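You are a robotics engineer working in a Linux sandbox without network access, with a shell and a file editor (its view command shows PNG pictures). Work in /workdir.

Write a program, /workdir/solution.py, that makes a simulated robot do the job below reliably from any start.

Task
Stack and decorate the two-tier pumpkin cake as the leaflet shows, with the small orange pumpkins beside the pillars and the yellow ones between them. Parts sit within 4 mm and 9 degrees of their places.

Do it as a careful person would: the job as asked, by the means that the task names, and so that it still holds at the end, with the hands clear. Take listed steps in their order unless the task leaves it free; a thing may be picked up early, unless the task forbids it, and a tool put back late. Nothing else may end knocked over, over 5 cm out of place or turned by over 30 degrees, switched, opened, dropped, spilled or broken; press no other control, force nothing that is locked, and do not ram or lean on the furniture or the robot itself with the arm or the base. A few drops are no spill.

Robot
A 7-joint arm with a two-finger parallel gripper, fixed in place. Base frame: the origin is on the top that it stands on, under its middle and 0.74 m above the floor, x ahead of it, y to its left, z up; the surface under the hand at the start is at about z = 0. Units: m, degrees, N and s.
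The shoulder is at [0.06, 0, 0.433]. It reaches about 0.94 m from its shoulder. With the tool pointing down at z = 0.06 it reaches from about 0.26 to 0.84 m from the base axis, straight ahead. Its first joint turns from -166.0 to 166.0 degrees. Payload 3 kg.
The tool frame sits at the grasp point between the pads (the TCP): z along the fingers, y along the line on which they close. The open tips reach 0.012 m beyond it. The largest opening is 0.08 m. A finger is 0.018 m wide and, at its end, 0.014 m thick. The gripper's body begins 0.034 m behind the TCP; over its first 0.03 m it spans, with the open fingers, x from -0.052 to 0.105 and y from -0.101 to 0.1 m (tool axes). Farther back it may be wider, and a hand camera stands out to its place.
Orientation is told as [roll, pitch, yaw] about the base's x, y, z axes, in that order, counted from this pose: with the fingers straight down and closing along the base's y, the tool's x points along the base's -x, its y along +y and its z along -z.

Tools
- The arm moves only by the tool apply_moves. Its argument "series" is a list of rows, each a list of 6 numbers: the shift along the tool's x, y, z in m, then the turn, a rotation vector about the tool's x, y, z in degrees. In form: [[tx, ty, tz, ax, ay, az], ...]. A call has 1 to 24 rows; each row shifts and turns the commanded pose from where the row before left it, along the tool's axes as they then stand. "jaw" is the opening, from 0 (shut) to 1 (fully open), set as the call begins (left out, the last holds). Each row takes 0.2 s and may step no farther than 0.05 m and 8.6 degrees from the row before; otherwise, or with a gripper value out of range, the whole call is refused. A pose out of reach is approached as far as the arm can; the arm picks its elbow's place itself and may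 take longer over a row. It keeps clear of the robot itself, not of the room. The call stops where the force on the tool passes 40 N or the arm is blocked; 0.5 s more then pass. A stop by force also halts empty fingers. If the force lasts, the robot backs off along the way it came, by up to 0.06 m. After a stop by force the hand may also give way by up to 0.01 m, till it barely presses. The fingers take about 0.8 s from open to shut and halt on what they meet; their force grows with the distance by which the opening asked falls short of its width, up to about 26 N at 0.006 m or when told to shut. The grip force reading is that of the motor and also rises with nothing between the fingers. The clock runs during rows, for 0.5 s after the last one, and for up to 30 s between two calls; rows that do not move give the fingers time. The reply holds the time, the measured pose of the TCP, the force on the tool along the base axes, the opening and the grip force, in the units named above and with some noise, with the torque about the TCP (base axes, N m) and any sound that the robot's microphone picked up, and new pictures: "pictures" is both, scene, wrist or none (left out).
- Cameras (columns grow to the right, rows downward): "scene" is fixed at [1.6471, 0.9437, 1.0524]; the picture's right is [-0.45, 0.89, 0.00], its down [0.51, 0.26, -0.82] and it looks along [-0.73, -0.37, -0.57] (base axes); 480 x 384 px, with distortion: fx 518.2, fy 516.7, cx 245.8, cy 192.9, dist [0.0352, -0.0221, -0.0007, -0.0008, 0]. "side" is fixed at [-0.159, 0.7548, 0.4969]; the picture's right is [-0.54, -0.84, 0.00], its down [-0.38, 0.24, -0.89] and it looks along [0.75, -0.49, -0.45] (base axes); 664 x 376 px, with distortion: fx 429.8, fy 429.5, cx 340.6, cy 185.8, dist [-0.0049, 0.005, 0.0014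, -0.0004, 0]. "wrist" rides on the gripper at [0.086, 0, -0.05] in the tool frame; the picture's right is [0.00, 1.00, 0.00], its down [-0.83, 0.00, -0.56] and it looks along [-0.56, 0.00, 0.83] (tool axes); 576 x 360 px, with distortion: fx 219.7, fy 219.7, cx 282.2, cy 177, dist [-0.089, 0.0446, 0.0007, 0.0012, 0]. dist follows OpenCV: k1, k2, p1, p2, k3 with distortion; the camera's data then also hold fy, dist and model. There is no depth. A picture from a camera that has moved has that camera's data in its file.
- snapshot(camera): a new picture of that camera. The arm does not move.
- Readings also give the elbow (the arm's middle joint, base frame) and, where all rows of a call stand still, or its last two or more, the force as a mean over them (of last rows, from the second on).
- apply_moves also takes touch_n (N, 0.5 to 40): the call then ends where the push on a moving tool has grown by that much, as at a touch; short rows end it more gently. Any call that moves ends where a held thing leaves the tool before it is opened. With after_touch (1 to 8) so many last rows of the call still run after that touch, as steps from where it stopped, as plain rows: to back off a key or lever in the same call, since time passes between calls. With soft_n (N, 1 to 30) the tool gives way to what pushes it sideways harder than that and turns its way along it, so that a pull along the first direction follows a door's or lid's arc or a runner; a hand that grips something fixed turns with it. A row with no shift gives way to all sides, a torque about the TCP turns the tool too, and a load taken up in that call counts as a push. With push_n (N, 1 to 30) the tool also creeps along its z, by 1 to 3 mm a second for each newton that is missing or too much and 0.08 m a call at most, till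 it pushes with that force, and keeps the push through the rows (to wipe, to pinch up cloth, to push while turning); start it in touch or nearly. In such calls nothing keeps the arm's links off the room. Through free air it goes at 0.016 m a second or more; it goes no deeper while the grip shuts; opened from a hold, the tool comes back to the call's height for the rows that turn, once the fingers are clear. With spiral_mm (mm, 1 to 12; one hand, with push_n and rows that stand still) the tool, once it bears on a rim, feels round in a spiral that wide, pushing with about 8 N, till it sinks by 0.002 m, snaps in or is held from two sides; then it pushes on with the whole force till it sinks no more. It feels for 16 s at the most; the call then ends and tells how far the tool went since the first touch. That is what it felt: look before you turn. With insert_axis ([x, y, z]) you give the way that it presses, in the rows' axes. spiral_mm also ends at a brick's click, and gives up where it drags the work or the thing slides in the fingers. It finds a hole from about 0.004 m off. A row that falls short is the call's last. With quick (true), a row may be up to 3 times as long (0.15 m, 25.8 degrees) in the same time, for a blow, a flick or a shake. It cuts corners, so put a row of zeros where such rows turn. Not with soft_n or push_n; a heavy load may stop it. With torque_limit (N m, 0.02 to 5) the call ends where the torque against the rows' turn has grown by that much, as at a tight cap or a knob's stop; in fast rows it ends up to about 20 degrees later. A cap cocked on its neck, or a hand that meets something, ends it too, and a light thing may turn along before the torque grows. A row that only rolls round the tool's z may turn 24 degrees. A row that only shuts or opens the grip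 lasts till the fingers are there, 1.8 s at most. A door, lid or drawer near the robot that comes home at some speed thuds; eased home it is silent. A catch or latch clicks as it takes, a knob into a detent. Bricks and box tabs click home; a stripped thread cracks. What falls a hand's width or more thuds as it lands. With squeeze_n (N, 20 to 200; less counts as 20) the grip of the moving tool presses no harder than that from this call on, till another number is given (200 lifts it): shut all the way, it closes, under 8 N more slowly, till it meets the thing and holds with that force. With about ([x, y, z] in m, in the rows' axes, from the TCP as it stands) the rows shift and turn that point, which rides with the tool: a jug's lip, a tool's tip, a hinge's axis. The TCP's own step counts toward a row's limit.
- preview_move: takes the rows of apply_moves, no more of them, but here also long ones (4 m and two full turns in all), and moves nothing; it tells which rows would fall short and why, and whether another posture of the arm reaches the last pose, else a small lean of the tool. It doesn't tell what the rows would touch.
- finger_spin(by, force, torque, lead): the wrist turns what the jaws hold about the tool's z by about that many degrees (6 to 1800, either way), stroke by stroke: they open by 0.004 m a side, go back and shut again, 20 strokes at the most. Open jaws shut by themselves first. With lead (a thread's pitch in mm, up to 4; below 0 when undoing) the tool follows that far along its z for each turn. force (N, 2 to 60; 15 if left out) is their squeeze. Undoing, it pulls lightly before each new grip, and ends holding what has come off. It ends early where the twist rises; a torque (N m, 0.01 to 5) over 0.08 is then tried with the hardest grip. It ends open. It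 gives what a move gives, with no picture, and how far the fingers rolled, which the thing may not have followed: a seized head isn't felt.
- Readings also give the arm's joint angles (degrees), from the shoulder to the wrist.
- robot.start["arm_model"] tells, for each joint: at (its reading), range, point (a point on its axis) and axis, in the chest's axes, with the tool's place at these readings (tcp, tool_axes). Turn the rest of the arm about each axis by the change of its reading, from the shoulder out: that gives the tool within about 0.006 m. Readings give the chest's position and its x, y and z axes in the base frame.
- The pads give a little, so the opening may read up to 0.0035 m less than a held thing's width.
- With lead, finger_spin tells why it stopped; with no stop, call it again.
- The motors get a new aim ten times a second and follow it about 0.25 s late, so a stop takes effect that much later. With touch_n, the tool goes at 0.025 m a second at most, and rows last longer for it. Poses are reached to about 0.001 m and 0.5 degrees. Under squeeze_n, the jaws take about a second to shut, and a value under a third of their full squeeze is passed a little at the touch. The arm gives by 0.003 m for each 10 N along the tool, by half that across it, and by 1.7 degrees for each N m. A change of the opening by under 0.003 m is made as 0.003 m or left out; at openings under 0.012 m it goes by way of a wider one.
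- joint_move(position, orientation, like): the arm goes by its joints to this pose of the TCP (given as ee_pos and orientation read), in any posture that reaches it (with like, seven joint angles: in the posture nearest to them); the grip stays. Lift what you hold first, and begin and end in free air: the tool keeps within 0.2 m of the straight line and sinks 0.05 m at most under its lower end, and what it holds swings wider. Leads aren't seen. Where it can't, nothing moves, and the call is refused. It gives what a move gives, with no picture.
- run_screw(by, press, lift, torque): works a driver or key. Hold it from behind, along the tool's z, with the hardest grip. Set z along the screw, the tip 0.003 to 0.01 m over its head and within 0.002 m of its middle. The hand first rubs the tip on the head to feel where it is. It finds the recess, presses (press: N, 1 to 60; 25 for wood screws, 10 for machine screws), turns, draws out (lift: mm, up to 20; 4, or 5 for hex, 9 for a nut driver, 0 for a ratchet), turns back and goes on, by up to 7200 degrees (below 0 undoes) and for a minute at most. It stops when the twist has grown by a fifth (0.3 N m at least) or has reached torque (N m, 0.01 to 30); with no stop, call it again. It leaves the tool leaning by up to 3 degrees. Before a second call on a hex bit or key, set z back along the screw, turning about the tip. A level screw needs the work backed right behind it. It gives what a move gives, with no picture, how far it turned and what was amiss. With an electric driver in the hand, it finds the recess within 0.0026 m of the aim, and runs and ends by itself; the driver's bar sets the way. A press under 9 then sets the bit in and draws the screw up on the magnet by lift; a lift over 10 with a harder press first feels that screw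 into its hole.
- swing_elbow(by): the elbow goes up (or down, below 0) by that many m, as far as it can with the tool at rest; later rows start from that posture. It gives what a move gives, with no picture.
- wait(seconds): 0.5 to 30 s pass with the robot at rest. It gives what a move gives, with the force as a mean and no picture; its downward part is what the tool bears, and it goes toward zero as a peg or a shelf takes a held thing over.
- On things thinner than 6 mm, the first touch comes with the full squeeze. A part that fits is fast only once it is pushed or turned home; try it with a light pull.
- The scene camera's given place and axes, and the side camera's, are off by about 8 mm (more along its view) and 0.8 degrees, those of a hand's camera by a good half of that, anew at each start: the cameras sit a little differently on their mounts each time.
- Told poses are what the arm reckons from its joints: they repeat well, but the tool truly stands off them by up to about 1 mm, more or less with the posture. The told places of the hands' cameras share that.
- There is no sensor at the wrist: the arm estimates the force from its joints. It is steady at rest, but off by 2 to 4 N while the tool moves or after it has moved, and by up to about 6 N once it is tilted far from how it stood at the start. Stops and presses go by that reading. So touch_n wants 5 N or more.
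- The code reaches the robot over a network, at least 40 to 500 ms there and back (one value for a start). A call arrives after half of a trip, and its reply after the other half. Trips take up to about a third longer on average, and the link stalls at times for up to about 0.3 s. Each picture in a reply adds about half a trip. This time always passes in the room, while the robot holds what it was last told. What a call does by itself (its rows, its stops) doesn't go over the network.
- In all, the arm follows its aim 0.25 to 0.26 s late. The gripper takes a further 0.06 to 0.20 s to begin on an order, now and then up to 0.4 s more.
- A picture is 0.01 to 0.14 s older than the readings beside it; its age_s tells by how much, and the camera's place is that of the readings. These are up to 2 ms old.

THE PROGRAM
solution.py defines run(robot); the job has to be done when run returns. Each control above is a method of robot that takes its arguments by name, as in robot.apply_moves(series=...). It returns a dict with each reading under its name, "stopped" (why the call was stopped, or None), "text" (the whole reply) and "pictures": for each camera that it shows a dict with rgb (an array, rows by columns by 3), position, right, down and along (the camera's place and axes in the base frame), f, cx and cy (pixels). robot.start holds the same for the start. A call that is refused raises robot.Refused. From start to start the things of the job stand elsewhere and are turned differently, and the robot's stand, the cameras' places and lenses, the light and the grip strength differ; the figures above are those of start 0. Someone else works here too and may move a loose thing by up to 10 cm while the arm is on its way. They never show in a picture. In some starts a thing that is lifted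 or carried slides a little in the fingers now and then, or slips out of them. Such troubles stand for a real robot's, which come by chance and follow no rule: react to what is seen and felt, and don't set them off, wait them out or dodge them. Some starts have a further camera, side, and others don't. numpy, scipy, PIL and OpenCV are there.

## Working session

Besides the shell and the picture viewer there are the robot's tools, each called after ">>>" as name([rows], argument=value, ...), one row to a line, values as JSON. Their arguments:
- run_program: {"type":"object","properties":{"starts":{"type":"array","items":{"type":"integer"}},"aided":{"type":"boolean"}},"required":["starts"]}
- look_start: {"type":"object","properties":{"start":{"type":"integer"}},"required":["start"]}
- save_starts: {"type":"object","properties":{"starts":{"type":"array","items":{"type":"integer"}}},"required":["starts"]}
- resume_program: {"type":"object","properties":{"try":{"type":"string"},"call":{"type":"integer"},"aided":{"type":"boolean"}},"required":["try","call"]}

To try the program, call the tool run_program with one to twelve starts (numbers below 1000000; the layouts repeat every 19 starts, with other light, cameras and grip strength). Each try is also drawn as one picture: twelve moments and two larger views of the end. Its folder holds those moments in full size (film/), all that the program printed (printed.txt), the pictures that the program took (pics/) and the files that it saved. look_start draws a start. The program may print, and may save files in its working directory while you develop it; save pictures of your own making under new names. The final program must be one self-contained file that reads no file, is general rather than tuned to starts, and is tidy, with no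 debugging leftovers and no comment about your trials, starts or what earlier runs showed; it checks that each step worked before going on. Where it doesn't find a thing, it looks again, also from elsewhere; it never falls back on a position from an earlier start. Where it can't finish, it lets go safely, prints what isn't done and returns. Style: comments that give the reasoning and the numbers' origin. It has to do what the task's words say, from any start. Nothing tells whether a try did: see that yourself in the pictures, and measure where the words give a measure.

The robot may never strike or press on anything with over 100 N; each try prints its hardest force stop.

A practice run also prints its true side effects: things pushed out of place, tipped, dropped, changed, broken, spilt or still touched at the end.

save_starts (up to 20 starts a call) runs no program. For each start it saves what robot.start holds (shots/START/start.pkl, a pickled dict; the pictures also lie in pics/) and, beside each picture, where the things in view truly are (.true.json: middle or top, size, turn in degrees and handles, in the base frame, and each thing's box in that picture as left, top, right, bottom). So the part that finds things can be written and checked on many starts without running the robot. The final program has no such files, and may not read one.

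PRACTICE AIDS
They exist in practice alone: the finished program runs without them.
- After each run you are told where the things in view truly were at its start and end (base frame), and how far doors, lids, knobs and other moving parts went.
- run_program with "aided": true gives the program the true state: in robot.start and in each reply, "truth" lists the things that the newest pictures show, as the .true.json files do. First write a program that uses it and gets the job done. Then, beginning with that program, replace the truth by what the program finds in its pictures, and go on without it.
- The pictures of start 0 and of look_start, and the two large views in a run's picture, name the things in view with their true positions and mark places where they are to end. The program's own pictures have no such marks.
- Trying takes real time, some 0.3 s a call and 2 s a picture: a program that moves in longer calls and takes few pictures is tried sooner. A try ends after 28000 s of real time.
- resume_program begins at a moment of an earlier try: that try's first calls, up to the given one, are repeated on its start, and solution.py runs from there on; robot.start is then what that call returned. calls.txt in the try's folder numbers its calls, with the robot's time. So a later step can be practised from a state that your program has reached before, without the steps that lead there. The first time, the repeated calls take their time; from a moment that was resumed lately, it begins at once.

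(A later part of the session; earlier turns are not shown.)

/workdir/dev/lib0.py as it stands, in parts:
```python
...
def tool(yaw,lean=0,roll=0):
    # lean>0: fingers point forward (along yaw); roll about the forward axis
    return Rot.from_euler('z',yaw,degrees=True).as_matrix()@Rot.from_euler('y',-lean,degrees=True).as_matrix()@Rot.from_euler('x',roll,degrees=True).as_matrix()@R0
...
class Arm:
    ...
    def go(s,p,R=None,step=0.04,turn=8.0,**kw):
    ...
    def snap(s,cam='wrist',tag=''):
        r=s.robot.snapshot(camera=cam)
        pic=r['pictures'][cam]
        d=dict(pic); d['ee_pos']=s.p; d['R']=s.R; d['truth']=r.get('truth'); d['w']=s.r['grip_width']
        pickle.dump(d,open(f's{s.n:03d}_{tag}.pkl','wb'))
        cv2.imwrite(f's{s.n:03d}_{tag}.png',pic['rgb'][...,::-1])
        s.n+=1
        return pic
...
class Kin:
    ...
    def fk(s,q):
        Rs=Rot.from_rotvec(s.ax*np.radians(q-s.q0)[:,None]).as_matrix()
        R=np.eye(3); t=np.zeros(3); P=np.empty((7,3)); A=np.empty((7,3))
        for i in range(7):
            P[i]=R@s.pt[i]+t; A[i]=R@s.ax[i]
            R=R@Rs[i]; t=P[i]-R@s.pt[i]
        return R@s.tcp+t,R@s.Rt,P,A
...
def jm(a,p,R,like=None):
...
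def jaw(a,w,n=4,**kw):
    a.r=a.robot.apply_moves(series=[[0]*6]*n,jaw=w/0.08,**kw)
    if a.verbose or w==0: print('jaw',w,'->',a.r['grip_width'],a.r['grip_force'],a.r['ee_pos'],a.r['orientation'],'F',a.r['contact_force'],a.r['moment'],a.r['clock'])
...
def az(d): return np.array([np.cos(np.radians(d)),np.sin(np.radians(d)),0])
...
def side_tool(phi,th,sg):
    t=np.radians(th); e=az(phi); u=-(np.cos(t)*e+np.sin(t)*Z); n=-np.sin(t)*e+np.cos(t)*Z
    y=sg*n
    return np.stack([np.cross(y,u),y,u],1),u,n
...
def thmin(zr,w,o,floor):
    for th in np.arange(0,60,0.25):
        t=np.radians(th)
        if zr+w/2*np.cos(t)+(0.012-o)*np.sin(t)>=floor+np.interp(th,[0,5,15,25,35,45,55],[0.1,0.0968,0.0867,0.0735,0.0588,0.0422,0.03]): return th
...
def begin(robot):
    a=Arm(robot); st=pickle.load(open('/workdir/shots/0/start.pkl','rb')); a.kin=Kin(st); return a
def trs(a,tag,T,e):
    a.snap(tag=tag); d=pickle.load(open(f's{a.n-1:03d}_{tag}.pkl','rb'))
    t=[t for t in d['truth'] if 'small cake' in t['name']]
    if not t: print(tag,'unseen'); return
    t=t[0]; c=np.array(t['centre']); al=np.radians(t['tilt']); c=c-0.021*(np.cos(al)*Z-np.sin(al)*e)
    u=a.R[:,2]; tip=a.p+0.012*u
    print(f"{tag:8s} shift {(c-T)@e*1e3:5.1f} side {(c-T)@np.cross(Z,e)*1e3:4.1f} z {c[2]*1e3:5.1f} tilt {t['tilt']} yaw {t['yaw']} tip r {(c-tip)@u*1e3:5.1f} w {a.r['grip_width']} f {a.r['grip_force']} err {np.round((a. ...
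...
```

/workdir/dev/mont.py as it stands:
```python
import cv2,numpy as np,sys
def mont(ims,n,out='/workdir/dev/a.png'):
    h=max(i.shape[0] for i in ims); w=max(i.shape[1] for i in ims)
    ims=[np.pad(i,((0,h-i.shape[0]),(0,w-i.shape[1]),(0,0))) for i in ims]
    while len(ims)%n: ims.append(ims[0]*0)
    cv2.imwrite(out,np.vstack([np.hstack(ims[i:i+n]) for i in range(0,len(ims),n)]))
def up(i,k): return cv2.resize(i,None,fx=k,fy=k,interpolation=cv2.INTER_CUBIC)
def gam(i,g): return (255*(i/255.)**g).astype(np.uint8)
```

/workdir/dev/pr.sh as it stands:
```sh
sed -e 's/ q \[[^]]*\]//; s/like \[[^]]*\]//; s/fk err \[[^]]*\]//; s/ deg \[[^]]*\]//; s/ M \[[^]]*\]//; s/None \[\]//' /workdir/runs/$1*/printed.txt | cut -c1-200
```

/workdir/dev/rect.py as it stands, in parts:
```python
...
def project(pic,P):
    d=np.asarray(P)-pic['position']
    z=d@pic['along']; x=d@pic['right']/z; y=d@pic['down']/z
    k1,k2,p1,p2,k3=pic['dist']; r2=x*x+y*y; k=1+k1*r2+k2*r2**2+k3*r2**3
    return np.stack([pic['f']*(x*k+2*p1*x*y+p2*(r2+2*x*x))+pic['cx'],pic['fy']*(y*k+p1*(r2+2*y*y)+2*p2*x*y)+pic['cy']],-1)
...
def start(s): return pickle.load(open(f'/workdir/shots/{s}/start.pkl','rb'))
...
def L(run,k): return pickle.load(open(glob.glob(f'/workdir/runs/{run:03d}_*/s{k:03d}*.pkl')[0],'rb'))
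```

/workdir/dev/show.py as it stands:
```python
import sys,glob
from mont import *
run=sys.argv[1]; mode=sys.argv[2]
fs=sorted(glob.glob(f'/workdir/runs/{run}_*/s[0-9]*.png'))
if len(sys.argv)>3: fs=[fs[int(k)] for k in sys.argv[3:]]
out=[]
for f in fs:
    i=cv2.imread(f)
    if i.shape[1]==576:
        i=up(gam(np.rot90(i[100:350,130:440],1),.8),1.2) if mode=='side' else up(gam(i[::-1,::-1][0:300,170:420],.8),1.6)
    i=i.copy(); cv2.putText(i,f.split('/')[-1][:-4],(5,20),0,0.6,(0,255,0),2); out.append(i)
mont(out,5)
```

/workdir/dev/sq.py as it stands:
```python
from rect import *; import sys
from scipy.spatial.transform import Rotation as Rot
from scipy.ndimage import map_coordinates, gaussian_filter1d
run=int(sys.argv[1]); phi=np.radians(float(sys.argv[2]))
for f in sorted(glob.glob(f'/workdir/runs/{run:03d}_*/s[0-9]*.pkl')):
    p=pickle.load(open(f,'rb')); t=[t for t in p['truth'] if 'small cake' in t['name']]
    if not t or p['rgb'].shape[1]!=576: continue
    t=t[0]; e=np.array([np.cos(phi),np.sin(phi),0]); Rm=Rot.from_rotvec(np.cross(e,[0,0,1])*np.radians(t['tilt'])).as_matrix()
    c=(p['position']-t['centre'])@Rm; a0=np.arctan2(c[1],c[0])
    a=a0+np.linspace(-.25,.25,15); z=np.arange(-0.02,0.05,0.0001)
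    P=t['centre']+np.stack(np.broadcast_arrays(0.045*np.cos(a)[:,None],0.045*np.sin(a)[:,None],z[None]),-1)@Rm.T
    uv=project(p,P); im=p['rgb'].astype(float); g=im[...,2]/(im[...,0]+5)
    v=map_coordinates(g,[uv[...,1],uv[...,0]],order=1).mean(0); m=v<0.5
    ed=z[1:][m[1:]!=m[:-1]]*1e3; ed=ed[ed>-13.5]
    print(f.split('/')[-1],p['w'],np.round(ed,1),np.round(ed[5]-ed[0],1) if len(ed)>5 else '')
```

>>> resume_program(try="006_start0", call=149, aided=true)

```text
start 0: the program ran to its end; ended at 283 s after 58 calls; force stops 0; side effects: none; picture: runs/034_start0/film.png
truly, at the start (base frame, m): cake pillar middle [0.684, 0.355, 0.07], turned -177.0 degrees; cake pillar middle [0.749, 0.358, 0.07], turned -177.0 degrees; cake pillar middle [0.814, 0.362, 0.07], turned -177.0 degrees; small sugar pumpkin middle [0.262, 0.37, 0.036], turned -178.0 degrees; small sugar pumpkin middle [0.198, 0.368, 0.036], turned -178.0 degrees; small sugar pumpkin middle [0.2, 0.303, 0.036], turned -178.0 degrees; small sugar pumpkin middle [0.265, 0.305, 0.036], turned -178.0 degrees; small sugar pumpkin middle [0.133, 0.365, 0.036], turned -178.0 degrees; small sugar pumpkin middle [0.135, 0.3, 0.036], turned -178.0 degrees; small cake tier middle [0.757, 0.209, 0.073], turned -177.0 degrees; large sugar pumpkin middle [0.244, 0.21, 0.041], turned -178.0 degrees; cinnamon stick middle [0.159, 0.206, 0.032], turned -178.0 degrees; cake leaflet middle [0.465, -0.025, 0.133], turned 180.0 degrees; large cake tier middle [0.465, 0.255, 0.039], turned -180.0 degrees
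truly, at the end (base frame, m): cake pillar middle [0.504, 0.277, 0.07], turned -178.0 degrees; cake pillar middle [0.464, 0.21, 0.07], turned -177.0 degrees; cake pillar middle [0.426, 0.277, 0.07], turned -175.0 degrees; small sugar pumpkin middle [0.262, 0.37, 0.036], turned -178.0 degrees; small sugar pumpkin middle [0.198, 0.368, 0.036], turned -178.0 degrees; small sugar pumpkin middle [0.2, 0.303, 0.036], turned -178.0 degrees; small sugar pumpkin middle [0.265, 0.305, 0.036], turned -178.0 degrees; small sugar pumpkin middle [0.133, 0.365, 0.036], turned -178.0 degrees; small sugar pumpkin middle [0.135, 0.3, 0.036], turned -178.0 degrees; small cake tier middle [0.757, 0.209, 0.073], turned -177.0 degrees; large sugar pumpkin middle [0.244, 0.21, 0.041], turned -178.0 degrees; cinnamon stick middle [0.159, 0.206, 0.032], turned -178.0 degrees; large cake tier middle [0.465, 0.255, 0.039], turned 180.0 degrees; cake leaflet middle [0.465, -0.025, 0.133], turned 180.0 degrees; tier board middle [0.755, 0.243, 0.026], turned -177.0 degrees; decoration board middle [0.202, 0.258, 0.017], turned -178.0 degrees
go [0.4283 0.2755 0.44  ] err mm [ -13.6   33.8 -134.8] deg [-0.6  2.2  2.2] F [0.8, -1.6, 0.4] M [0.16, 0.21, -0.04] w 0.0346 0.1 q [ 93 -10 -58 153 -49  14  53] t 170.1 stopped in row 4: the arm was blocked (forearm on something outside); the commanded pose is now the measured one ['the forearm leant on something, up to 178 N']
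  ask 0.02 -> 0.0194 0.0 171.2 None
  ask 0.008 -> 0.0072 0.1 172.3 None
     wait 0.0072 0.1 175.0 None
  ask 0.008 -> 0.0072 0.1 176.3 None
     wait 0.0072 0.0 179.0 None
  ask 0.02 -> 0.0202 0.1 180.1 None
  ask 0.0065 -> 0.0065 0.1 181.2 None
     wait 0.0065 0.1 183.8 None
  ask 0.0065 -> 0.0065 0.1 185.1 None
     wait 0.0065 0.0 187.8 None
  ask 0.02 -> 0.0205 0.0 188.9 None
  ask 0.005 -> 0.0047 0.0 190.0 None
     wait 0.0047 0.1 192.7 None
  ask 0.005 -> 0.0047 0.1 194.0 None
     wait 0.0047 0.1 196.7 None
  ask 0.02 -> 0.0198 0.0 197.7 None
  ask 0.004 -> 0.0036 0.2 198.8 None
     wait 0.0036 0.1 201.5 None
  ask 0.004 -> 0.0036 0.1 202.8 None
     wait 0.0036 0.0 205.4 None
  ask 0.02 -> 0.0194 0.0 206.5 None
  ask 0.0028 -> 0.0032 0.1 207.6 None
     wait 0.0032 0.0 210.3 None
  ask 0.0028 -> 0.0032 0.1 211.6 None
     wait 0.0032 0.0 214.2 None
  ask 0.02 -> 0.0202 0.0 215.5 None
  ask 0.002 -> 0.0022 0.1 216.6 None
     wait 0.0022 0.1 219.3 None
  ask 0.002 -> 0.0022 0.1 220.6 None
     wait 0.0022 0.2 223.2 None
  ask 0.02 -> 0.0202 0.1 224.5 None
  ask 0.001 -> 0.0 18.8 225.6 None
     wait 0.0 18.6 228.3 None
  ask 0.001 -> 0.0 18.9 229.6 None
     wait 0.0 19.2 232.2 None
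  ask 0.02 -> 0.0202 0.1 233.5 None
  ask 0.0003 -> 0.0 20.5 234.8 None
     wait 0.0 21.1 237.5 None
  ask 0.0003 -> 0.0 19.8 238.8 None
     wait 0.0 20.1 241.5 None
pillar
  ask 0.04 -> 0.04 0.0 242.8 None
jm [0.504 0.278 0.218] err [ 0.3 -0.3 -0.1] deg [-0.3  0.2 -0.2] like [ 32.  16.  -0. 133.  -0.  31. -28.] q [32.4, 16.5, -0.3, 132.5, -0.1, 31.3, -27.7] fk err [-0.2  0.6  0.6] F [1.1, -0.3, 1.3] t 245.6 None
  ask 0.03 -> 0.0299 0.0 248.5 None
  ask 0.0155 -> 0.0158 0.0 249.6 None
     wait 0.0158 0.1 252.3 None
     wait 0.0158 0.0 258.0 None
  ask 0.03 -> 0.0299 0.0 259.1 None
  ask 0.014 -> 0.0155 17.0 260.1 None
     wait 0.0155 17.2 262.8 None
     wait 0.0155 17.1 268.5 None
  ask 0.03 -> 0.0302 0.0 269.6 None
  ask 0.012 -> 0.0155 16.4 271.6 None
     wait 0.0155 16.5 274.3 None
     wait 0.0155 16.5 279.9 None
  ask 0.04 -> 0.0403 0.1 281.2 None
```

```bash
cd /workdir; cat dev/lib0.py > solution.py; cat >> solution.py <<'E'
def run(robot):
    a=begin(robot)
    T=np.array([0.757,0.209,0]); phi=151; sg=1; e=az(phi); floor=0.0135; C=T; g=0.0019
    def pose(al,s,w,o,th=None):
        al=np.radians(al); L=0.098-s
        rim=T+(-0.03+L*np.cos(al))*e+(0.052+L*np.sin(al))*Z
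        th=th or thmin(rim[2],w,o,floor); print('   th',th)
        R,u,n=side_tool(phi,th,sg)
        return rim+w/2*n-(0.012-o)*u,R
    jaw(a,g,3); trs(a,'g',C,e)
    for al,w,th in ((12,0.008,None),(17,0.006,None),(21,0.005,None),(24,0.004,24),(27,0.004,21),(31,0.005,18)):
        a.go(*pose(al,0.008,w,0.011,th),step=0.002,turn=1); trs(a,f'a{al}',C,e)
    p,R=a.cmd
    a.go(p+0.02*Z,side_tool(phi,5,sg)[0],step=0.005,turn=2); trs(a,'lift',C,e)
    a.go(p+0.1*Z,side_tool(phi,0,sg)[0],step=0.006,turn=2); a.r=robot.wait(seconds=1); trs(a,'level',C,e)
    a.r=robot.wait(seconds=20); trs(a,'level',C,e)
E
```

```text
(no output)
```

>>> resume_program(try="018_start0", call=161, aided=true)

```text
start 0: the program ran to its end; ended at 228 s after 21 calls; force stops 0; side effects: cake upper broken; cake upper is still touched; picture: runs/035_start0/film.png
truly, at the start (base frame, m): cake pillar middle [0.684, 0.355, 0.07], turned -177.0 degrees; cake pillar middle [0.749, 0.358, 0.07], turned -177.0 degrees; cake pillar middle [0.814, 0.362, 0.07], turned -177.0 degrees; small sugar pumpkin middle [0.262, 0.37, 0.036], turned -178.0 degrees; small sugar pumpkin middle [0.198, 0.368, 0.036], turned -178.0 degrees; small sugar pumpkin middle [0.2, 0.303, 0.036], turned -178.0 degrees; small sugar pumpkin middle [0.265, 0.305, 0.036], turned -178.0 degrees; small sugar pumpkin middle [0.133, 0.365, 0.036], turned -178.0 degrees; small sugar pumpkin middle [0.135, 0.3, 0.036], turned -178.0 degrees; small cake tier middle [0.757, 0.209, 0.073], turned -177.0 degrees; large sugar pumpkin middle [0.244, 0.21, 0.041], turned -178.0 degrees; cinnamon stick middle [0.159, 0.206, 0.032], turned -178.0 degrees; cake leaflet middle [0.465, -0.025, 0.133],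 turned 180.0 degrees; large cake tier middle [0.465, 0.255, 0.039], turned -180.0 degrees
truly, at the end (base frame, m): cake pillar middle [0.504, 0.278, 0.07], turned -177.0 degrees; cake pillar middle [0.466, 0.21, 0.07], turned -175.0 degrees; cake pillar middle [0.426, 0.278, 0.07], turned -173.0 degrees; small sugar pumpkin middle [0.262, 0.37, 0.036], turned -178.0 degrees; small sugar pumpkin middle [0.198, 0.368, 0.036], turned -178.0 degrees; small sugar pumpkin middle [0.2, 0.303, 0.036], turned -178.0 degrees; small sugar pumpkin middle [0.265, 0.305, 0.036], turned -178.0 degrees; small sugar pumpkin middle [0.133, 0.365, 0.036], turned -178.0 degrees; small sugar pumpkin middle [0.135, 0.3, 0.036], turned -178.0 degrees; small cake tier middle [0.774, 0.199, 0.171], turned -168.0 degrees; large sugar pumpkin middle [0.244, 0.21, 0.041], turned -178.0 degrees; cinnamon stick middle [0.159, 0.206, 0.032], turned -178.0 degrees; tier board middle [0.756, 0.243, 0.026], turned -177.0 degrees; large cake tier middle [0.465, 0.255, 0.039], turned -180.0 degrees; cake leaflet middle [0.465, -0.025, 0.133], turned 180.0 degrees
g        shift -14.2 side  0.6 z  55.3 tilt 9 yaw -178.0 tip r  51.0 w 0.0086 f 19.7 err [0.6 0.  1.7] []
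   th 33.5
a12      shift -10.7 side  1.2 z  56.3 tilt 10 yaw -177.0 tip r  53.2 w 0.0068 f 20.7 err [ 1.3 -1.   0.1] []
   th 29.0
a17      shift -11.2 side  1.1 z  57.7 tilt 15 yaw -177.0 tip r  57.2 w 0.005 f 12.1 err [ 0.5 -0.  -0.6] []
   th 25.25
a21      shift -10.8 side  1.5 z  59.3 tilt 20 yaw -176.0 tip r  57.4 w 0.0036 f 7.8 err [ 0.4 -0.4 -0.9] []
   th 24
a24      shift -11.5 side  0.5 z  59.7 tilt 23 yaw -176.0 tip r  58.2 w 0.0029 f 5.2 err [ 0.6  0.  -0.8] []
   th 21
a27      shift -11.5 side  0.9 z  61.3 tilt 27 yaw -175.0 tip r  57.3 w 0.004 f 7.1 err [ 0.2 -0.3 -0.9] []
   th 18
a31      shift -11.9 side  0.8 z  62.4 tilt 33 yaw -173.0 tip r  55.9 w 0.0047 f 10.8 err [-0.  -0.2 -0.8] []
lift     shift  -8.7 side  0.4 z  79.7 tilt 39 yaw -171.0 tip r  47.7 w 0.0065 f 16.3 err [-0.3  0.4 -0.7] []
level    shift  -6.5 side  0.9 z 156.9 tilt 44 yaw -168.0 tip r  42.3 w 0.0065 f 16.7 err [-0.6 -0.1 -1. ] []
level    shift  -4.9 side  0.5 z 156.2 tilt 45 yaw -168.0 tip r  40.7 w 0.0065 f 16.5 err [-0.6 -0.1 -1. ] []
```

```bash
cd /workdir/dev; python sq.py 35 151
```

```text
s000_g.pkl 0.0086 [-10.   -4.3   0.2  10.6  15.1  23. ] 33.0
s001_a12.pkl 0.0068 [-9.6 -4.6 -0.6  8.6 12.7 19.7] 29.3
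s002_a17.pkl 0.005 [-9.4 -4.5 -0.5  8.5 12.5 19.3] 28.7
s003_a21.pkl 0.0036 [-9.6 -5.1 -1.5  6.7 10.4 16.6] 26.2
s004_a24.pkl 0.0029 [-9.  -4.5 -0.6  7.8 11.6 18.1] 27.1
s005_a27.pkl 0.004 [-9.1 -4.7 -0.8  7.5 11.3 17.6] 26.7
s006_a31.pkl 0.0047 [-8.3 -4.7 -1.   6.9 10.6 16.5] 24.8
s007_lift.pkl 0.0065 [ 0.1  6.8 10.3 15.2] 
s008_level.pkl 0.0065 [ 2.   4.4  7.4 11.4] 
s009_level.pkl 0.0065 [6.4 9.9] 
```

```bash
cd /workdir/dev; python sq.py 32 151; python show.py 035 front 4 5 6 7 9; grep -l broken ../runs/*/*.txt ../runs/*/*.json 2>/dev/null | head; ls ../runs/035_start0
```

```text
s000_a7.pkl 0.0126 [-10.   -3.9   0.9  12.   16.7  25.1] 35.1
s001_g.pkl 0.0086 [-10.   -4.3   0.2  10.6  15.1  22.9] 32.9
s002_a12.pkl 0.0072 [-9.5 -4.1  0.2 10.2 14.5 22. ] 31.5
s003_a17.pkl 0.0058 [-8.7 -3.   1.6 12.1 16.7 24.5] 33.2
s004_a21.pkl 0.0043 [-7.9 -3.1  0.9  9.8 13.8 20.5] 28.4
s005_a24.pkl 0.0018 [-9.7 -6.7 -3.9  1.8  4.5  8.9] 18.6
s006_a27.pkl 0.0022 [-9.9 -6.7 -3.9  2.2  5.   9.5] 19.4
s007_a31.pkl 0.0022 [-10.1  -6.8  -4.1   2.    4.8   9.5] 19.6
s008_lift.pkl 0.0022 [-9.4 -6.3 -3.4  2.7  5.5 10.3] 19.7
s009_level.pkl 0.0022 [-8.7 -5.6 -2.8  3.4  6.1 10.9] 19.6
calls.txt
film
film.png
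pics
printed.txt
s000_g.pkl
s000_g.png
s001_a12.pkl
s001_a12.png
s002_a17.pkl
s002_a17.png
s003_a21.pkl
s003_a21.png
s004_a24.pkl
s004_a24.png
s005_a27.pkl
s005_a27.png
s006_a31.pkl
s006_a31.png
s007_lift.pkl
s007_lift.png
s008_level.pkl
s008_level.png
s009_level.pkl
s009_level.png
solution.py
```

View /workdir/dev/a.png

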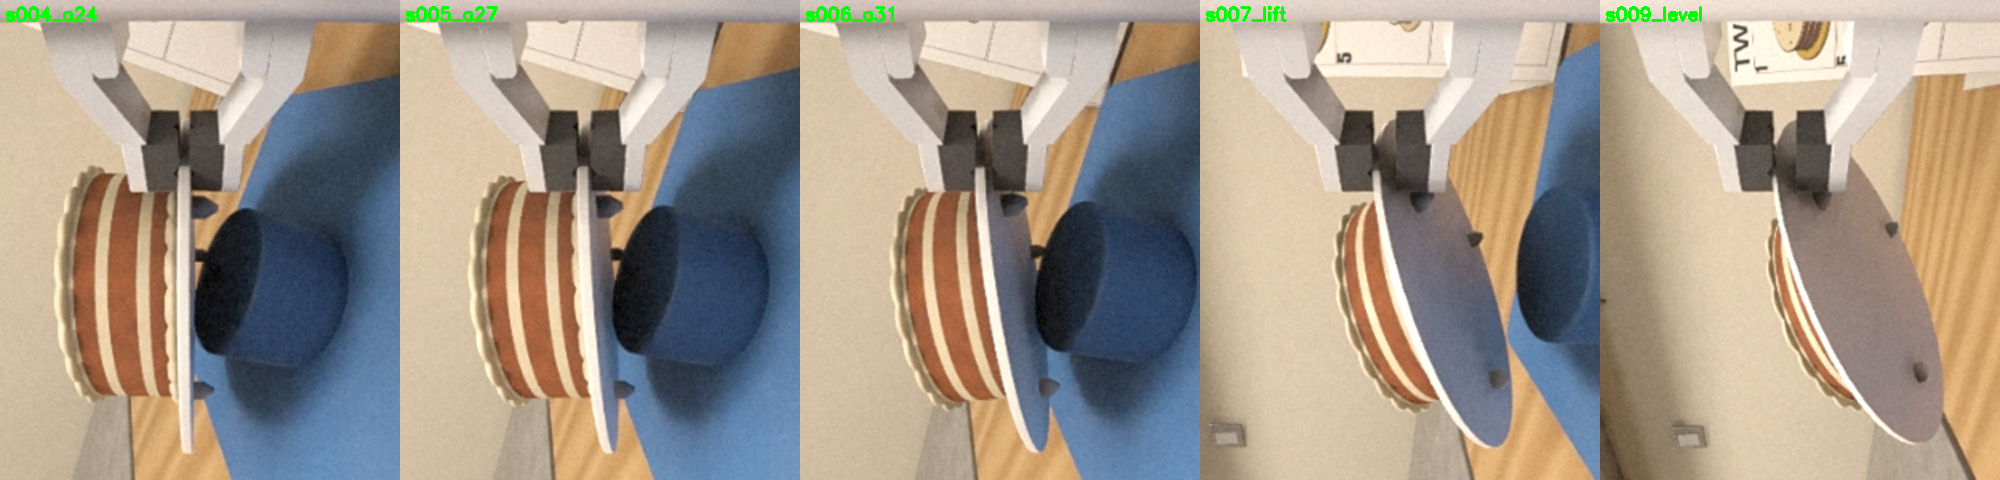

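```bash
cd /workdir; ls runs/033_start0/film runs/006_start0/film | head -40; python - <<'E'
import json
t=json.load(open('/workdir/shots/0/pics/000_scene.true.json')) if False else None
import glob
f=glob.glob('/workdir/shots/0/pics/*scene.true.json')[0]
t=json.load(open(f))
t=t if isinstance(t,list) else t.get('things',t)
for x in t:
    if 'tier' in x['name']: print(x)
import pickle
s=pickle.load(open('/workdir/shots/0/start.pkl','rb'))
print(s['arm_model'])
E
cat dev/mont.py dev/rect.py dev/lay.py
```

```text
runs/006_start0/film:
00_0s.png
01_16s.png
02_27s.png
03_43s.png
04_61s.png
05_71s.png
06_88s.png
07_99s.png
08_117s.png
09_136s.png
10_154s.png
11_166s.png

runs/033_start0/film:
00_183s.png
01_183s.png
02_194s.png
03_194s.png
04_194s.png
05_194s.png
06_205s.png
07_205s.png
08_205s.png
09_205s.png
10_213s.png
11_213s.png
{'name': 'small cake tier', 'centre': [0.757, 0.209, 0.073], 'size': [0.136, 0.136, 0.066], 'yaw': -177.0, 'tilt': 0, 'foot_top_z': [0.04, 0.106], 'box': [129, 220, 176, 262]}
{'name': 'large cake tier', 'centre': [0.465, 0.255, 0.039], 'size': [0.25, 0.25, 0.078], 'yaw': -180.0, 'tilt': 0, 'foot_top_z': [0.0, 0.078], 'box': [178, 172, 254, 234]}
{'at': [-38.68, -4.44, 35.89, 146.41, 4.28, 37.21, -6.38], 'range': [[-164.0, 164.0], [-99.0, 99.0], [-164.0, 164.0], [6.0, 174.0], [-164.0, 164.0], [-33.0, 179.0], [-209.0, 119.0]], 'point': [[0.06, 0.0, 0.0], [0.06, 0.0, 0.0], [0.0409, 0.0153, 0.3151], [0.1231, 0.0114, 0.3203], [0.42, -0.0151, 0.0645], [0.42, -0.0151, 0.0645], [0.5076, -0.0248, -0.0424]], 'axis': [[0.0, 0.0, 1.0], [0.625, 0.7806, 0.0], [-0.0605, 0.0484, 0.997], [0.05, 0.9977, -0.0454], [0.6019, -0.0664, -0.7958], [0.1094, 0.994, -0.0002], [0.0011, -0.0003, -1.0]], 'slides': [False, False, False, False, False, False, False], 'tcp': [0.5077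, -0.0248, -0.1424], 'tool_axes': [[-1.0, -0.0017, -0.0011], [-0.0017, 1.0, -0.0003], [0.0011, -0.0003, -1.0]]}
import cv2,numpy as np,sys
def mont(ims,n,out='/workdir/dev/a.png'):
    h=max(i.shape[0] for i in ims); w=max(i.shape[1] for i in ims)
    ims=[np.pad(i,((0,h-i.shape[0]),(0,w-i.shape[1]),(0,0))) for i in ims]
    while len(ims)%n: ims.append(ims[0]*0)
    cv2.imwrite(out,np.vstack([np.hstack(ims[i:i+n]) for i in range(0,len(ims),n)]))
def up(i,k): return cv2.resize(i,None,fx=k,fy=k,interpolation=cv2.INTER_CUBIC)
def gam(i,g): return (255*(i/255.)**g).astype(np.uint8)
import pickle,glob,cv2,numpy as np
def project(pic,P):
    d=np.asarray(P)-pic['position']
    z=d@pic['along']; x=d@pic['right']/z; y=d@pic['down']/z
    k1,k2,p1,p2,k3=pic['dist']; r2=x*x+y*y; k=1+k1*r2+k2*r2**2+k3*r2**3
    return np.stack([pic['f']*(x*k+2*p1*x*y+p2*(r2+2*x*x))+pic['cx'],pic['fy']*(y*k+p1*(r2+2*y*y)+2*p2*x*y)+pic['cy']],-1)
def rays(pic,uv):
    uv=np.asarray(uv,float).reshape(-1,1,2)
    K=np.array([[pic['f'],0,pic['cx']],[0,pic['fy'],pic['cy']],[0,0,1]])
    n=cv2.undistortPointsIter(uv,K,np.array(pic['dist'],float),None,None,(3,30,1e-9)).reshape(-1,2)
    return n[:,:1]*pic['right']+n[:,1:]*pic['down']+pic['along']
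def onz(pic,uv,z):
    d=rays(pic,uv); return pic['position']+d*((z-pic['position'][2])/d[:,2])[:,None]
def ortho(pic,x0,x1,y0,y1,z,res):
    X,Y=np.meshgrid(np.arange(x0,x1,res),np.arange(y1,y0,-res))
    uv=project(pic,np.stack([X,Y,X*0+z],-1)).astype(np.float32)
    return cv2.remap(pic['rgb'],uv[...,0],uv[...,1],cv2.INTER_CUBIC)[...,::-1].copy()
def start(s): return pickle.load(open(f'/workdir/shots/{s}/start.pkl','rb'))
def tri(obs):
    A=np.zeros((3,3)); b=np.zeros(3)
    for pic,uv in obs:
        d=rays(pic,uv)[0]; d/=np.linalg.norm(d); M=np.eye(3)-np.outer(d,d); A+=M; b+=M@pic['position']
    return np.linalg.solve(A,b)
def L(run,k): return pickle.load(open(glob.glob(f'/workdir/runs/{run:03d}_*/s{k:03d}*.pkl')[0],'rb'))
import json,glob,numpy as np
def things(s):
    out={}
    for f in sorted(glob.glob(f'/workdir/shots/{s}/pics/*.true.json')):
        for t in json.load(open(f))['things']:
            l=out.setdefault(t['name'],[])
            if not any(u['centre']==t['centre'] for u in l): l.append(t)
    return out
if __name__=='__main__':
  for s in range(19):
    t=things(s); C=t['large cake tier'][0]; T=t['small cake tier'][0]; Lf=t.get('cake leaflet',[dict(centre=[0,0],yaw=0)])[0]
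    d=np.array(C['centre'][:2])-T['centre'][:2]; by=(T['yaw'])%360-180; cy=C['yaw']%360-180
    print(s,'T',T['centre'][:2],'by',by,'cy',cy,'dist %.3f'%np.linalg.norm(d),'dir rel board %.0f'%((np.degrees(np.arctan2(d[1],d[0]))-by)%360),'leaf',Lf['centre'][:2],Lf['yaw'],'reach %.3f'%np.hypot(T['centre'][0]-.06,T['centre'][1]),'side' if glob.glob(f'/workdir/shots/{s}/pics/*side.png') else '')
```

View /workdir/runs/033_start0/film.png

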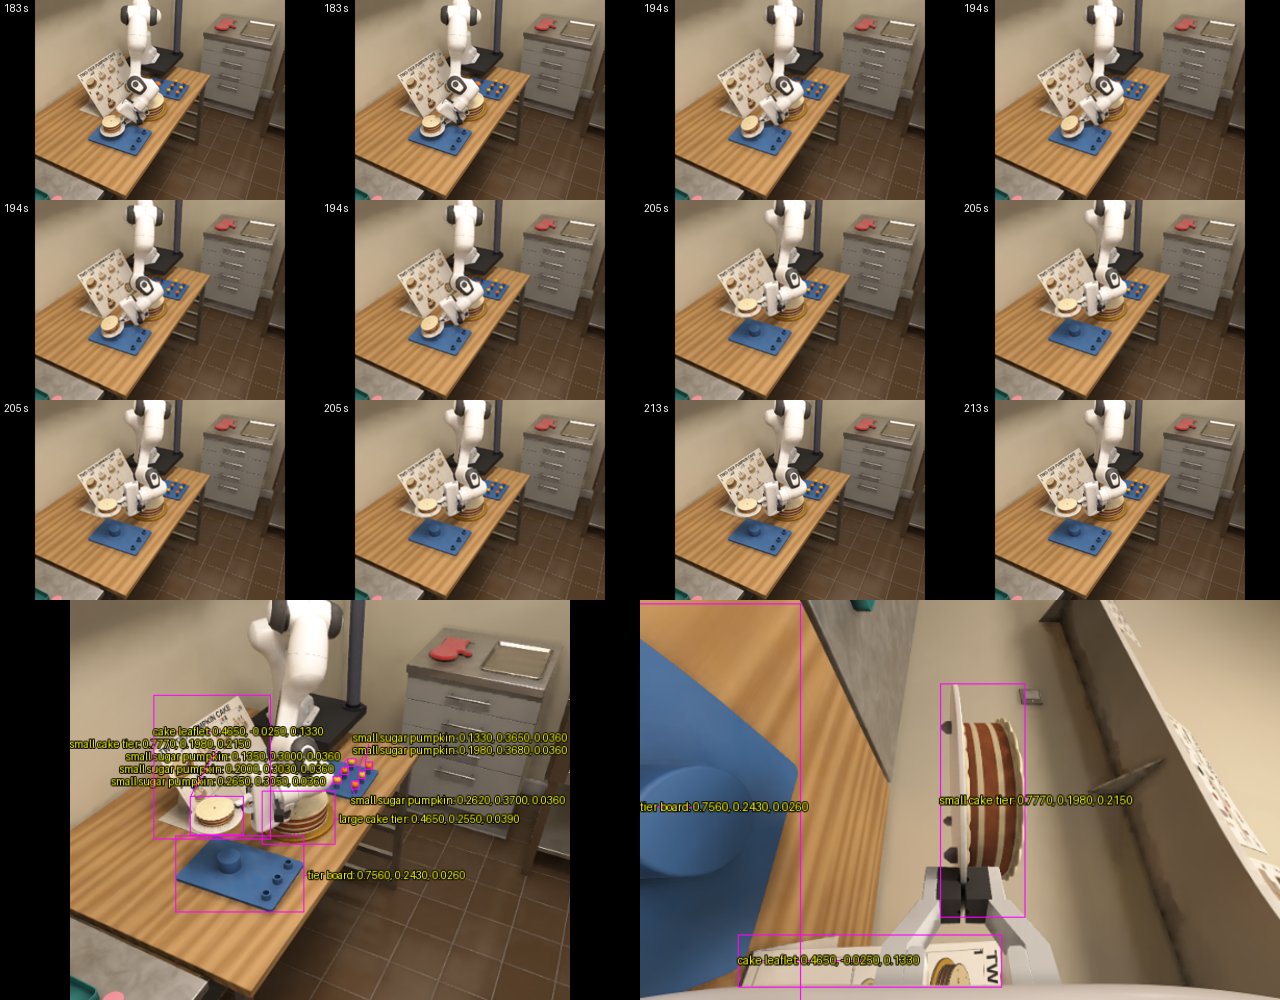

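```bash
cd /workdir; sed -n '/^def run/,$p' runs/018_start0/solution.py; sh dev/pr.sh 018; sed -n '/^def run/,$p' runs/031_start0/solution.py; sh dev/pr.sh 031; tail -15 runs/018_start0/calls.txt
```

```text
def run(robot):
    a=Arm(robot); st=pickle.load(open('/workdir/shots/0/start.pkl','rb')); a.kin=Kin(st)
    T=np.array([0.757,0.209,0]); phi=151; sg=1; e=az(phi); floor=0.0135
    def pose(al,s,w,o,th=None):
        al=np.radians(al); L=0.098-s
        rim=T+(-0.03+L*np.cos(al))*e+(0.052+L*np.sin(al))*Z
        th=th or thmin(rim[2],w,o,floor); print('   th',th)
        R,u,n=side_tool(phi,th,sg)
        return rim+w/2*n-(0.012-o)*u,R
    jaw(a,0.013); a.go(a.p+0.1*Z)
    p,R=pose(0,-0.01,0.013,0.0035)
    jm(a,p+0.15*Z,R,like=np.array([31,50,0,88,-86,56,-129.]))
    a.go(p,R,step=0.02); trw(a,'pre')
    a.go(*pose(0,0.0,0.013,0.0035),step=0.003); trw(a,'s0')
    a.go(*pose(0,0.011,0.013,0.0035),step=0.002); trw(a,'s11')
    a.go(*pose(3.5,0.012,0.013,0.0065),step=0.001,turn=1); trw(a,'a3.5')
    a.go(*pose(7,0.0125,0.013,0.0095),step=0.001,turn=1); trw(a,'a7')
    jaw(a,0); trw(a,'shut')
    for al,w,th in ((12,0.008,None),(17,0.006,None),(24,0.004,24)):
        a.go(*pose(al,0.008,w,0.011,th),step=0.002,turn=1); trw(a,f'a{al}')
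    p,R=a.cmd
    a.go(p+0.04*Z,side_tool(phi,10,sg)[0],step=0.005,turn=2); trw(a,'lift')
    a.go(p+0.1*Z,side_tool(phi,0,sg)[0],step=0.006,turn=2); a.r=robot.wait(seconds=1); trw(a,'level')
    a.r=robot.wait(seconds=20); trw(a,'later')
   th 41.0
jm [0.6869 0.2479 0.2125] err [ 0.  -0.5  0.2]   F [-0.2, -4.2, -0.4] t 174.3 None
go [0.6869 0.2479 0.0625] err mm [ 1.4  1.  14.6] F [0.8, -2.9, -0.4] w 0.0126 0.1 t 176.7 stopped in row 8: the force on the tool passed its limit at 40 N (the readings are from after the stop); the 
   TRUTH pre [([0.757, 0.209, 0.073], -177.0, 0, [0.04, 0.106])] w 0.0126 0.1 F [0.8, -2.9, -0.4] [0.26, 0.11, 0.12]
   th 41.0
   TRUTH s0 [([0.759, 0.207, 0.073], -178.0, 0, [0.04, 0.106])] w 0.0126 0.0 F [2.4, 0.0, 1.6] [0.02, 0.52, -0.09]
   th 41.0
   TRUTH s11 [([0.766, 0.203, 0.073], -177.0, 0, [0.04, 0.106])] w 0.0126 0.2 F [-3.0, -1.1, 0.7] [0.02, 0.24, 0.03]
   th 39.0
   TRUTH a3.5 [([0.767, 0.203, 0.074], -178.0, 3, [0.036, 0.113])] w 0.0126 0.1 F [-2.9, 0.6, -0.6] [0.08, 0.02, 0.01]
   th 37.0
   TRUTH a7 [([0.771, 0.201, 0.075], -177.0, 8, [0.029, 0.121])] w 0.0126 0.0 F [-1.6, -1.2, -0.8] [0.21, -0.17, 0.12]
jaw 0 -> 0.0079 25.8 [0.7119, 0.2346, 0.0715] [53.9, 0.3, -118.5] F [1.0, -1.4, 2.1] [-0.02, -0.4, 0.01] 187.0
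   TRUTH shut [([0.772, 0.2, 0.076], -178.0, 8, [0.03, 0.122])] w 0.0079 25.8 F [1.0, -1.4, 2.1] [-0.02, -0.4, 0.01]
   th 33.5
go [0.7074 0.2365 0.0746] err mm [ 2.4 -2.5  1.4] F [4.7, -4.5, -0.1] w 0.0061 26.5 t 188.8 
   TRUTH a12 [([0.771, 0.2, 0.078], -177.0, 10, [0.028, 0.127])] w 0.0061 26.5 F [4.7, -4.5, -0.1] [-0.05, -0.27, -0.09]
   th 29.0
go [0.7085 0.2359 0.0814] err mm [ 1.6 -1.6  0.7] F [2.3, -5.7, 0.0] w 0.004 25.6 t 190.8 
   TRUTH a17 [([0.771, 0.2, 0.079], -177.0, 14, [0.023, 0.134])] w 0.004 25.6 F [2.3, -5.7, 0.0] [0.0, -0.37, -0.08]
   th 24
   TRUTH a24 [([0.773, 0.199, 0.079], -176.0, 22, [0.014, 0.145])] w 0.0018 26.1 F [2.4, -5.1, -2.1] [0.07, -0.14, -0.02]
   TRUTH lift [([0.773, 0.199, 0.135], -177.0, 10, [0.086, 0.183])] w 0.0022 25.9 F [0.7, -5.4, -6.8] [0.06, -0.1, 0.22]
   TRUTH level [([0.772, 0.2, 0.207], -178.0, 0, [0.174, 0.24])] w 0.0022 25.9 F [1.2, -5.6, -6.9] [-0.05, -0.16, 0.19]
   TRUTH later [([0.772, 0.2, 0.207], -178.0, 0, [0.174, 0.24])] w 0.0022 25.9 F [1.2, -5.7, -6.8] [-0.05, -0.15, 0.19]
def run(robot):
    a=begin(robot)
    T=np.array([0.757,0.209,0]); phi=131; sg=1; e=az(phi)
    C=preshift(a,T,150,0.022); sh=(C-T)@e
    def pose(al,th,w,d,slip=0,drop=0):
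        R,u,n=side_tool(phi,th,sg); al=np.radians(al); L=0.098+sh-d-slip
        rim=C+(-0.03-sh+L*np.cos(al))*e+(0.052+L*np.sin(al)-drop)*Z
        return rim+w/2*n+0.005*u,R
    d=0.003
    p,R=pose(0,28,0.08,d,drop=0.002); u=R[:,2]
    jm(a,p-0.022*u+0.12*Z,R,like=np.array([31,50,0,88,-86,56,-129.]))
    a.go(p-0.022*u+0.02*Z,R,step=0.02); a.go(p-0.022*u,R,step=0.004); a.go(p,R,step=0.004); trs(a,'in',C,e)
    for al,th,w,s in ((14,13.5,0.048,0.003),(15,17.5,0.034,0.0045),(20,23.5,0.005,0.007)):
        a.go(*pose(al,th,w,d,s),step=0.003,turn=2); trs(a,f'p{w}',C,e)
        jaw(a,w,1); trs(a,f'w{w}',C,e)
    p,R=a.cmd
    a.go(p+0.03*Z,side_tool(phi,10,sg)[0],step=0.015,turn=7); trs(a,'lift30',C,e)
    a.go(p+0.12*Z,side_tool(phi,0,sg)[0],step=0.006,turn=2); a.r=robot.wait(seconds=1); trs(a,'level',C,e)
    a.r=robot.wait(seconds=20); trs(a,'later',C,e)
jm [0.7916 0.189  0.196 ] err [ 0.3  0.5 -0.2]   F [0.1, 0.7, 1.3] t 174.9 None
jm [0.6978 0.2662 0.2133] err [-0.2  0.5 -0.1]   F [2.1, -4.5, -0.8] t 185.9 None
in       shift  -0.8 side  0.6 z  52.0 tilt 0 yaw -175.0 tip r  39.3 w 0.0796 f 0.1 err [ 0.5 -0.9 -0.1] []
p0.048   shift  -3.6 side  1.0 z  57.1 tilt 6 yaw -175.0 tip r  48.2 w 0.0799 f 0.4 err [ 0.5 -0.4  0.1] []
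w0.048   shift  -5.7 side  1.3 z  63.6 tilt 14 yaw -175.0 tip r  48.6 w 0.0482 f 0.8 err [ 0.5 -0.4 -0.4] []
p0.034   shift -10.7 side  2.5 z  59.5 tilt 12 yaw -176.0 tip r  53.5 w 0.0479 f 0.6 err [ 0.3 -0.  -0.1] []
w0.034   shift -12.5 side  2.3 z  61.7 tilt 15 yaw -176.0 tip r  54.3 w 0.0342 f 0.7 err [ 0.3 -0.2 -0.4] []
p0.005   shift -15.7 side  2.8 z  59.5 tilt 12 yaw -176.0 tip r  55.9 w 0.0342 f 0.8 err [ 0.6 -0.1 -0.2] []
w0.005   shift -23.6 side  4.2 z  62.3 tilt 20 yaw -176.0 tip r  61.6 w 0.005 f 1.1 err [ 0.9 -0.6  0.1] []
lift30   shift -84.4 side 45.9 z  33.7 tilt 23 yaw 151.0 tip r 130.8 w 0.0043 f 0.1 err [ 0.3 -0.3  0.4] []
level    shift -88.2 side 45.0 z  32.5 tilt 22 yaw 145.0 tip r 121.9 w 0.0043 f 0.0 err [ 0.2 -0.8  0.1] []
later    shift -88.2 side 45.0 z  32.5 tilt 22 yaw 145.0 tip r 121.8 w 0.0043 f 0.1 err [ 0.3 -0.8  0.2] []
163 187.0 s apply_moves
164 187.2 s snapshot
165 188.8 s apply_moves
166 189.0 s snapshot
167 190.8 s apply_moves
168 191.0 s snapshot
169 193.0 s apply_moves
170 193.1 s snapshot
171 195.8 s apply_moves
172 196.0 s snapshot
173 198.8 s apply_moves
174 200.4 s wait
175 200.6 s snapshot
176 221.4 s wait
177 221.6 s snapshot
```

```bash
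cd /workdir/dev; python - <<'E'
from rect import *; from mont import *
from scipy.spatial.transform import Rotation as Rot
out=[]
for s in (0,2,3,5,6,7,8,10,11,13):
    st=start(s)
    if 'side' not in st['pictures']: continue
    pic=st['pictures']['side']; p=np.array(st['ee_pos'])
    uv=project(pic,p+[0,0,0.12]); 
    if not (60<uv[0]<600 and 40<uv[1]<330): continue
    im=np.pad(pic['rgb'][...,::-1],((100,100),(100,100),(0,0)))
    u,v=np.round(uv).astype(int)+100
    out.append(up(im[v-90:v+90,u-90:u+90],2.5)); print(s,np.round(pic['position'],2),p,st['orientation'])
mont(out[:4],4)
E
```

```text
2 [1.55 0.56 0.67] [ 0.4602 -0.0049  0.3286] [0.0, 0.0, 0.0]
13 [1.51 0.59 0.66] [0.4364 0.3504 0.3215] [0.0, 0.0, 0.0]
```

View /workdir/dev/a.png

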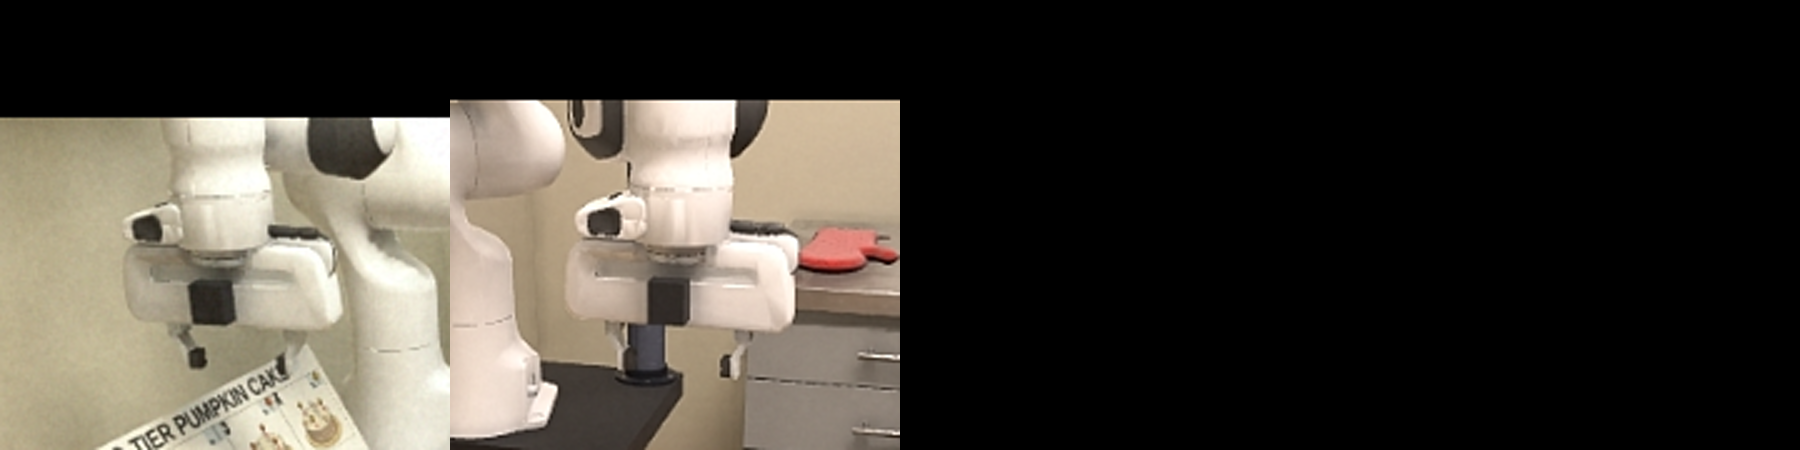

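```bash
cd /workdir; cat dev/lib0.py > solution.py; cat >> solution.py <<'E'
def run(robot):
    a=begin(robot)
    a.go([0.45,0.25,0.32],tool(0))
    P=np.array([0.16,0.52,0.2])
    for yaw in (57,147,237):
        jm(a,P,tool(yaw)); a.r=robot.wait(seconds=0.5); pic=a.snap('side',f'y{yaw}')
        pickle.dump(a.r['joint angles'],open(f'q{yaw}.pkl','wb'))
E
```

```text
(no output)
```

>>> run_program(starts=[0], aided=true)

```text
start 0: the program ran to its end; ended at 17 s after 10 calls; force stops 0; side effects: none; picture: runs/036_start0/film.png
truly, at the start (base frame, m): cake pillar middle [0.684, 0.355, 0.07], turned -177.0 degrees; cake pillar middle [0.749, 0.358, 0.07], turned -177.0 degrees; cake pillar middle [0.814, 0.362, 0.07], turned -177.0 degrees; small sugar pumpkin middle [0.262, 0.37, 0.036], turned -178.0 degrees; small sugar pumpkin middle [0.198, 0.368, 0.036], turned -178.0 degrees; small sugar pumpkin middle [0.2, 0.303, 0.036], turned -178.0 degrees; small sugar pumpkin middle [0.265, 0.305, 0.036], turned -178.0 degrees; small sugar pumpkin middle [0.133, 0.365, 0.036], turned -178.0 degrees; small sugar pumpkin middle [0.135, 0.3, 0.036], turned -178.0 degrees; small cake tier middle [0.757, 0.209, 0.073], turned -177.0 degrees; large sugar pumpkin middle [0.244, 0.21, 0.041], turned -178.0 degrees; cinnamon stick middle [0.159, 0.206, 0.032], turned -178.0 degrees; cake leaflet middle [0.465, -0.025, 0.133], turned 180.0 degrees; large cake tier middle [0.465, 0.255, 0.039], turned -180.0 degrees
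truly, at the end (base frame, m): cake pillar middle [0.684, 0.355, 0.07], turned -177.0 degrees; cake pillar middle [0.749, 0.358, 0.07], turned -177.0 degrees; cake pillar middle [0.814, 0.362, 0.07], turned -177.0 degrees; small sugar pumpkin middle [0.262, 0.37, 0.036], turned -178.0 degrees; small sugar pumpkin middle [0.198, 0.368, 0.036], turned -178.0 degrees; small sugar pumpkin middle [0.2, 0.303, 0.036], turned -178.0 degrees; small sugar pumpkin middle [0.265, 0.305, 0.036], turned -178.0 degrees; small sugar pumpkin middle [0.133, 0.365, 0.036], turned -178.0 degrees; small sugar pumpkin middle [0.135, 0.3, 0.036], turned -178.0 degrees; small cake tier middle [0.757, 0.209, 0.073], turned -177.0 degrees; large sugar pumpkin middle [0.244, 0.21, 0.041], turned -178.0 degrees; cinnamon stick middle [0.159, 0.206, 0.032], turned -178.0 degrees; decoration board middle [0.202, 0.258, 0.017], turned -178.0 degrees; large cake tier middle [0.465, 0.255, 0.039], turned -180.0 degrees
jm [0.16 0.52 0.2 ] err [-0.1  0.   0.2] deg [-0.1  0.3 -0.2] like [ 79.  20.  -0. 131.  -0.  29.  22.] q [78.7, 19.5, 0.3, 131.5, 0.2, 29.1, 22.0] fk err [ 0.6 -0.5  0.2] F [1.5, -0.1, 3.1] t 6.1 None
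jm [0.16 0.52 0.2 ] err [-0.4 -0.1 -0.3] deg [ 0.  -0.1  0. ] like [ 79.  20.  -0. 131.  -0.  29. -68.] q [74.5, 19.6, 4.4, 131.6, -3.2, 28.9, -65.5] fk err [-0.2 -0.5  0. ] F [0.4, -0.5, 0.4] t 10.6 None
jm [0.16 0.52 0.2 ] err [-0.1 -0.1 -0.3] deg [0.1 0.  0.1] like [  79.   20.    0.  131.   -0.   29. -158.] q [76.3, 19.6, 2.6, 131.6, -1.7, 28.7, -156.8] fk err [ 0.5 -0.1 -0. ] F [0.5, -0.3, 1.0] t 15.1 None
```

```bash
cd /workdir/dev; cat > body.py <<'E'
import numpy as np
from lib0 import *
def box_points(lo,hi,step=0.012):
    ax=[np.linspace(l,h,max(2,int(np.ceil((h-l)/step))+1)) for l,h in zip(lo,hi)]
    g=np.stack(np.meshgrid(*ax,indexing='ij'),-1).reshape(-1,3)
    return g[((g==lo)|(g==hi)).any(1)]
def hand(w):
    S=[]
    def add(P,r): S.extend([*p,r] for p in P)
    add(box_points([-0.012,-0.092,-0.094],[0.012,0.092,-0.046]),0.01)
    add(box_points([-0.02,-0.092,-0.094],[0.02,0.092,-0.07]),0.011)
    add(box_points([-0.052,-0.02,-0.075],[-0.03,0.02,-0.035]),0)
    add(box_points([0.03,-0.022,-0.075],[0.105,0.022,-0.035]),0)
    add([[0,0,z] for z in (-0.125,-0.15,-0.18,-0.21,-0.245)],0.047)
    add([[-0.035,-0.035,-0.127],[-0.05,-0.05,-0.125]],0.026)
    add([[0,y,-0.112] for y in (0.05,0.07,0.09)],0.012)
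    return np.array(S)
def arm(kin,q,w=0):
    p,R,P,A=kin.fk(np.array(q,float)); H=hand(w); H=np.c_[H[:,:3]@R.T+p,H[:,3]]
    W=P[4]; S=[]
    for t in (0,0.045): S.append([*(W+(P[6]-W)/np.linalg.norm(P[6]-W)*t),0.055])
    S+=[[*(W+0.04*A[5]),0.056],[*(W+0.078*A[5]),0.055]]
    for t,o,r in ((0.05,0.09,0.04),(0.1,0.08,0.04),(0.15,0.06,0.045),(0.19,0.02,0.06),(0.24,0,0.06),(0.3,0,0.06)): S.append([*(W-t*A[4]+o*A[5]),r])
    return np.r_[H,S]
E
python - <<'E'
from rect import *; from mont import *; from body import *
k=Kin(start(0)); out=[]
for i,y in enumerate((57,147,237)):
    p=L(36,i); q=pickle.load(open(f'../runs/036_start0/q{y}.pkl','rb'))
    im=up(p['rgb'][...,::-1],2); S=arm(k,q); uv=project(p,S[:,:3])*2+0.5; d=(S[:,:3]-p['position'])@p['along']
    im2=im.copy()
    for (u,v),dd,r in zip(uv,d,S[:,3]):
        if abs(u)<3000 and abs(v)<3000: cv2.circle(im2,(int(u),int(v)),max(1,int(2*p['f']*r/dd)),(0,0,255),1)
    im=cv2.addWeighted(im,0.7,im2,0.3,0)
    out.append(im[:600,250:900])
mont(out,3)
E
```

```text
(no output)
```

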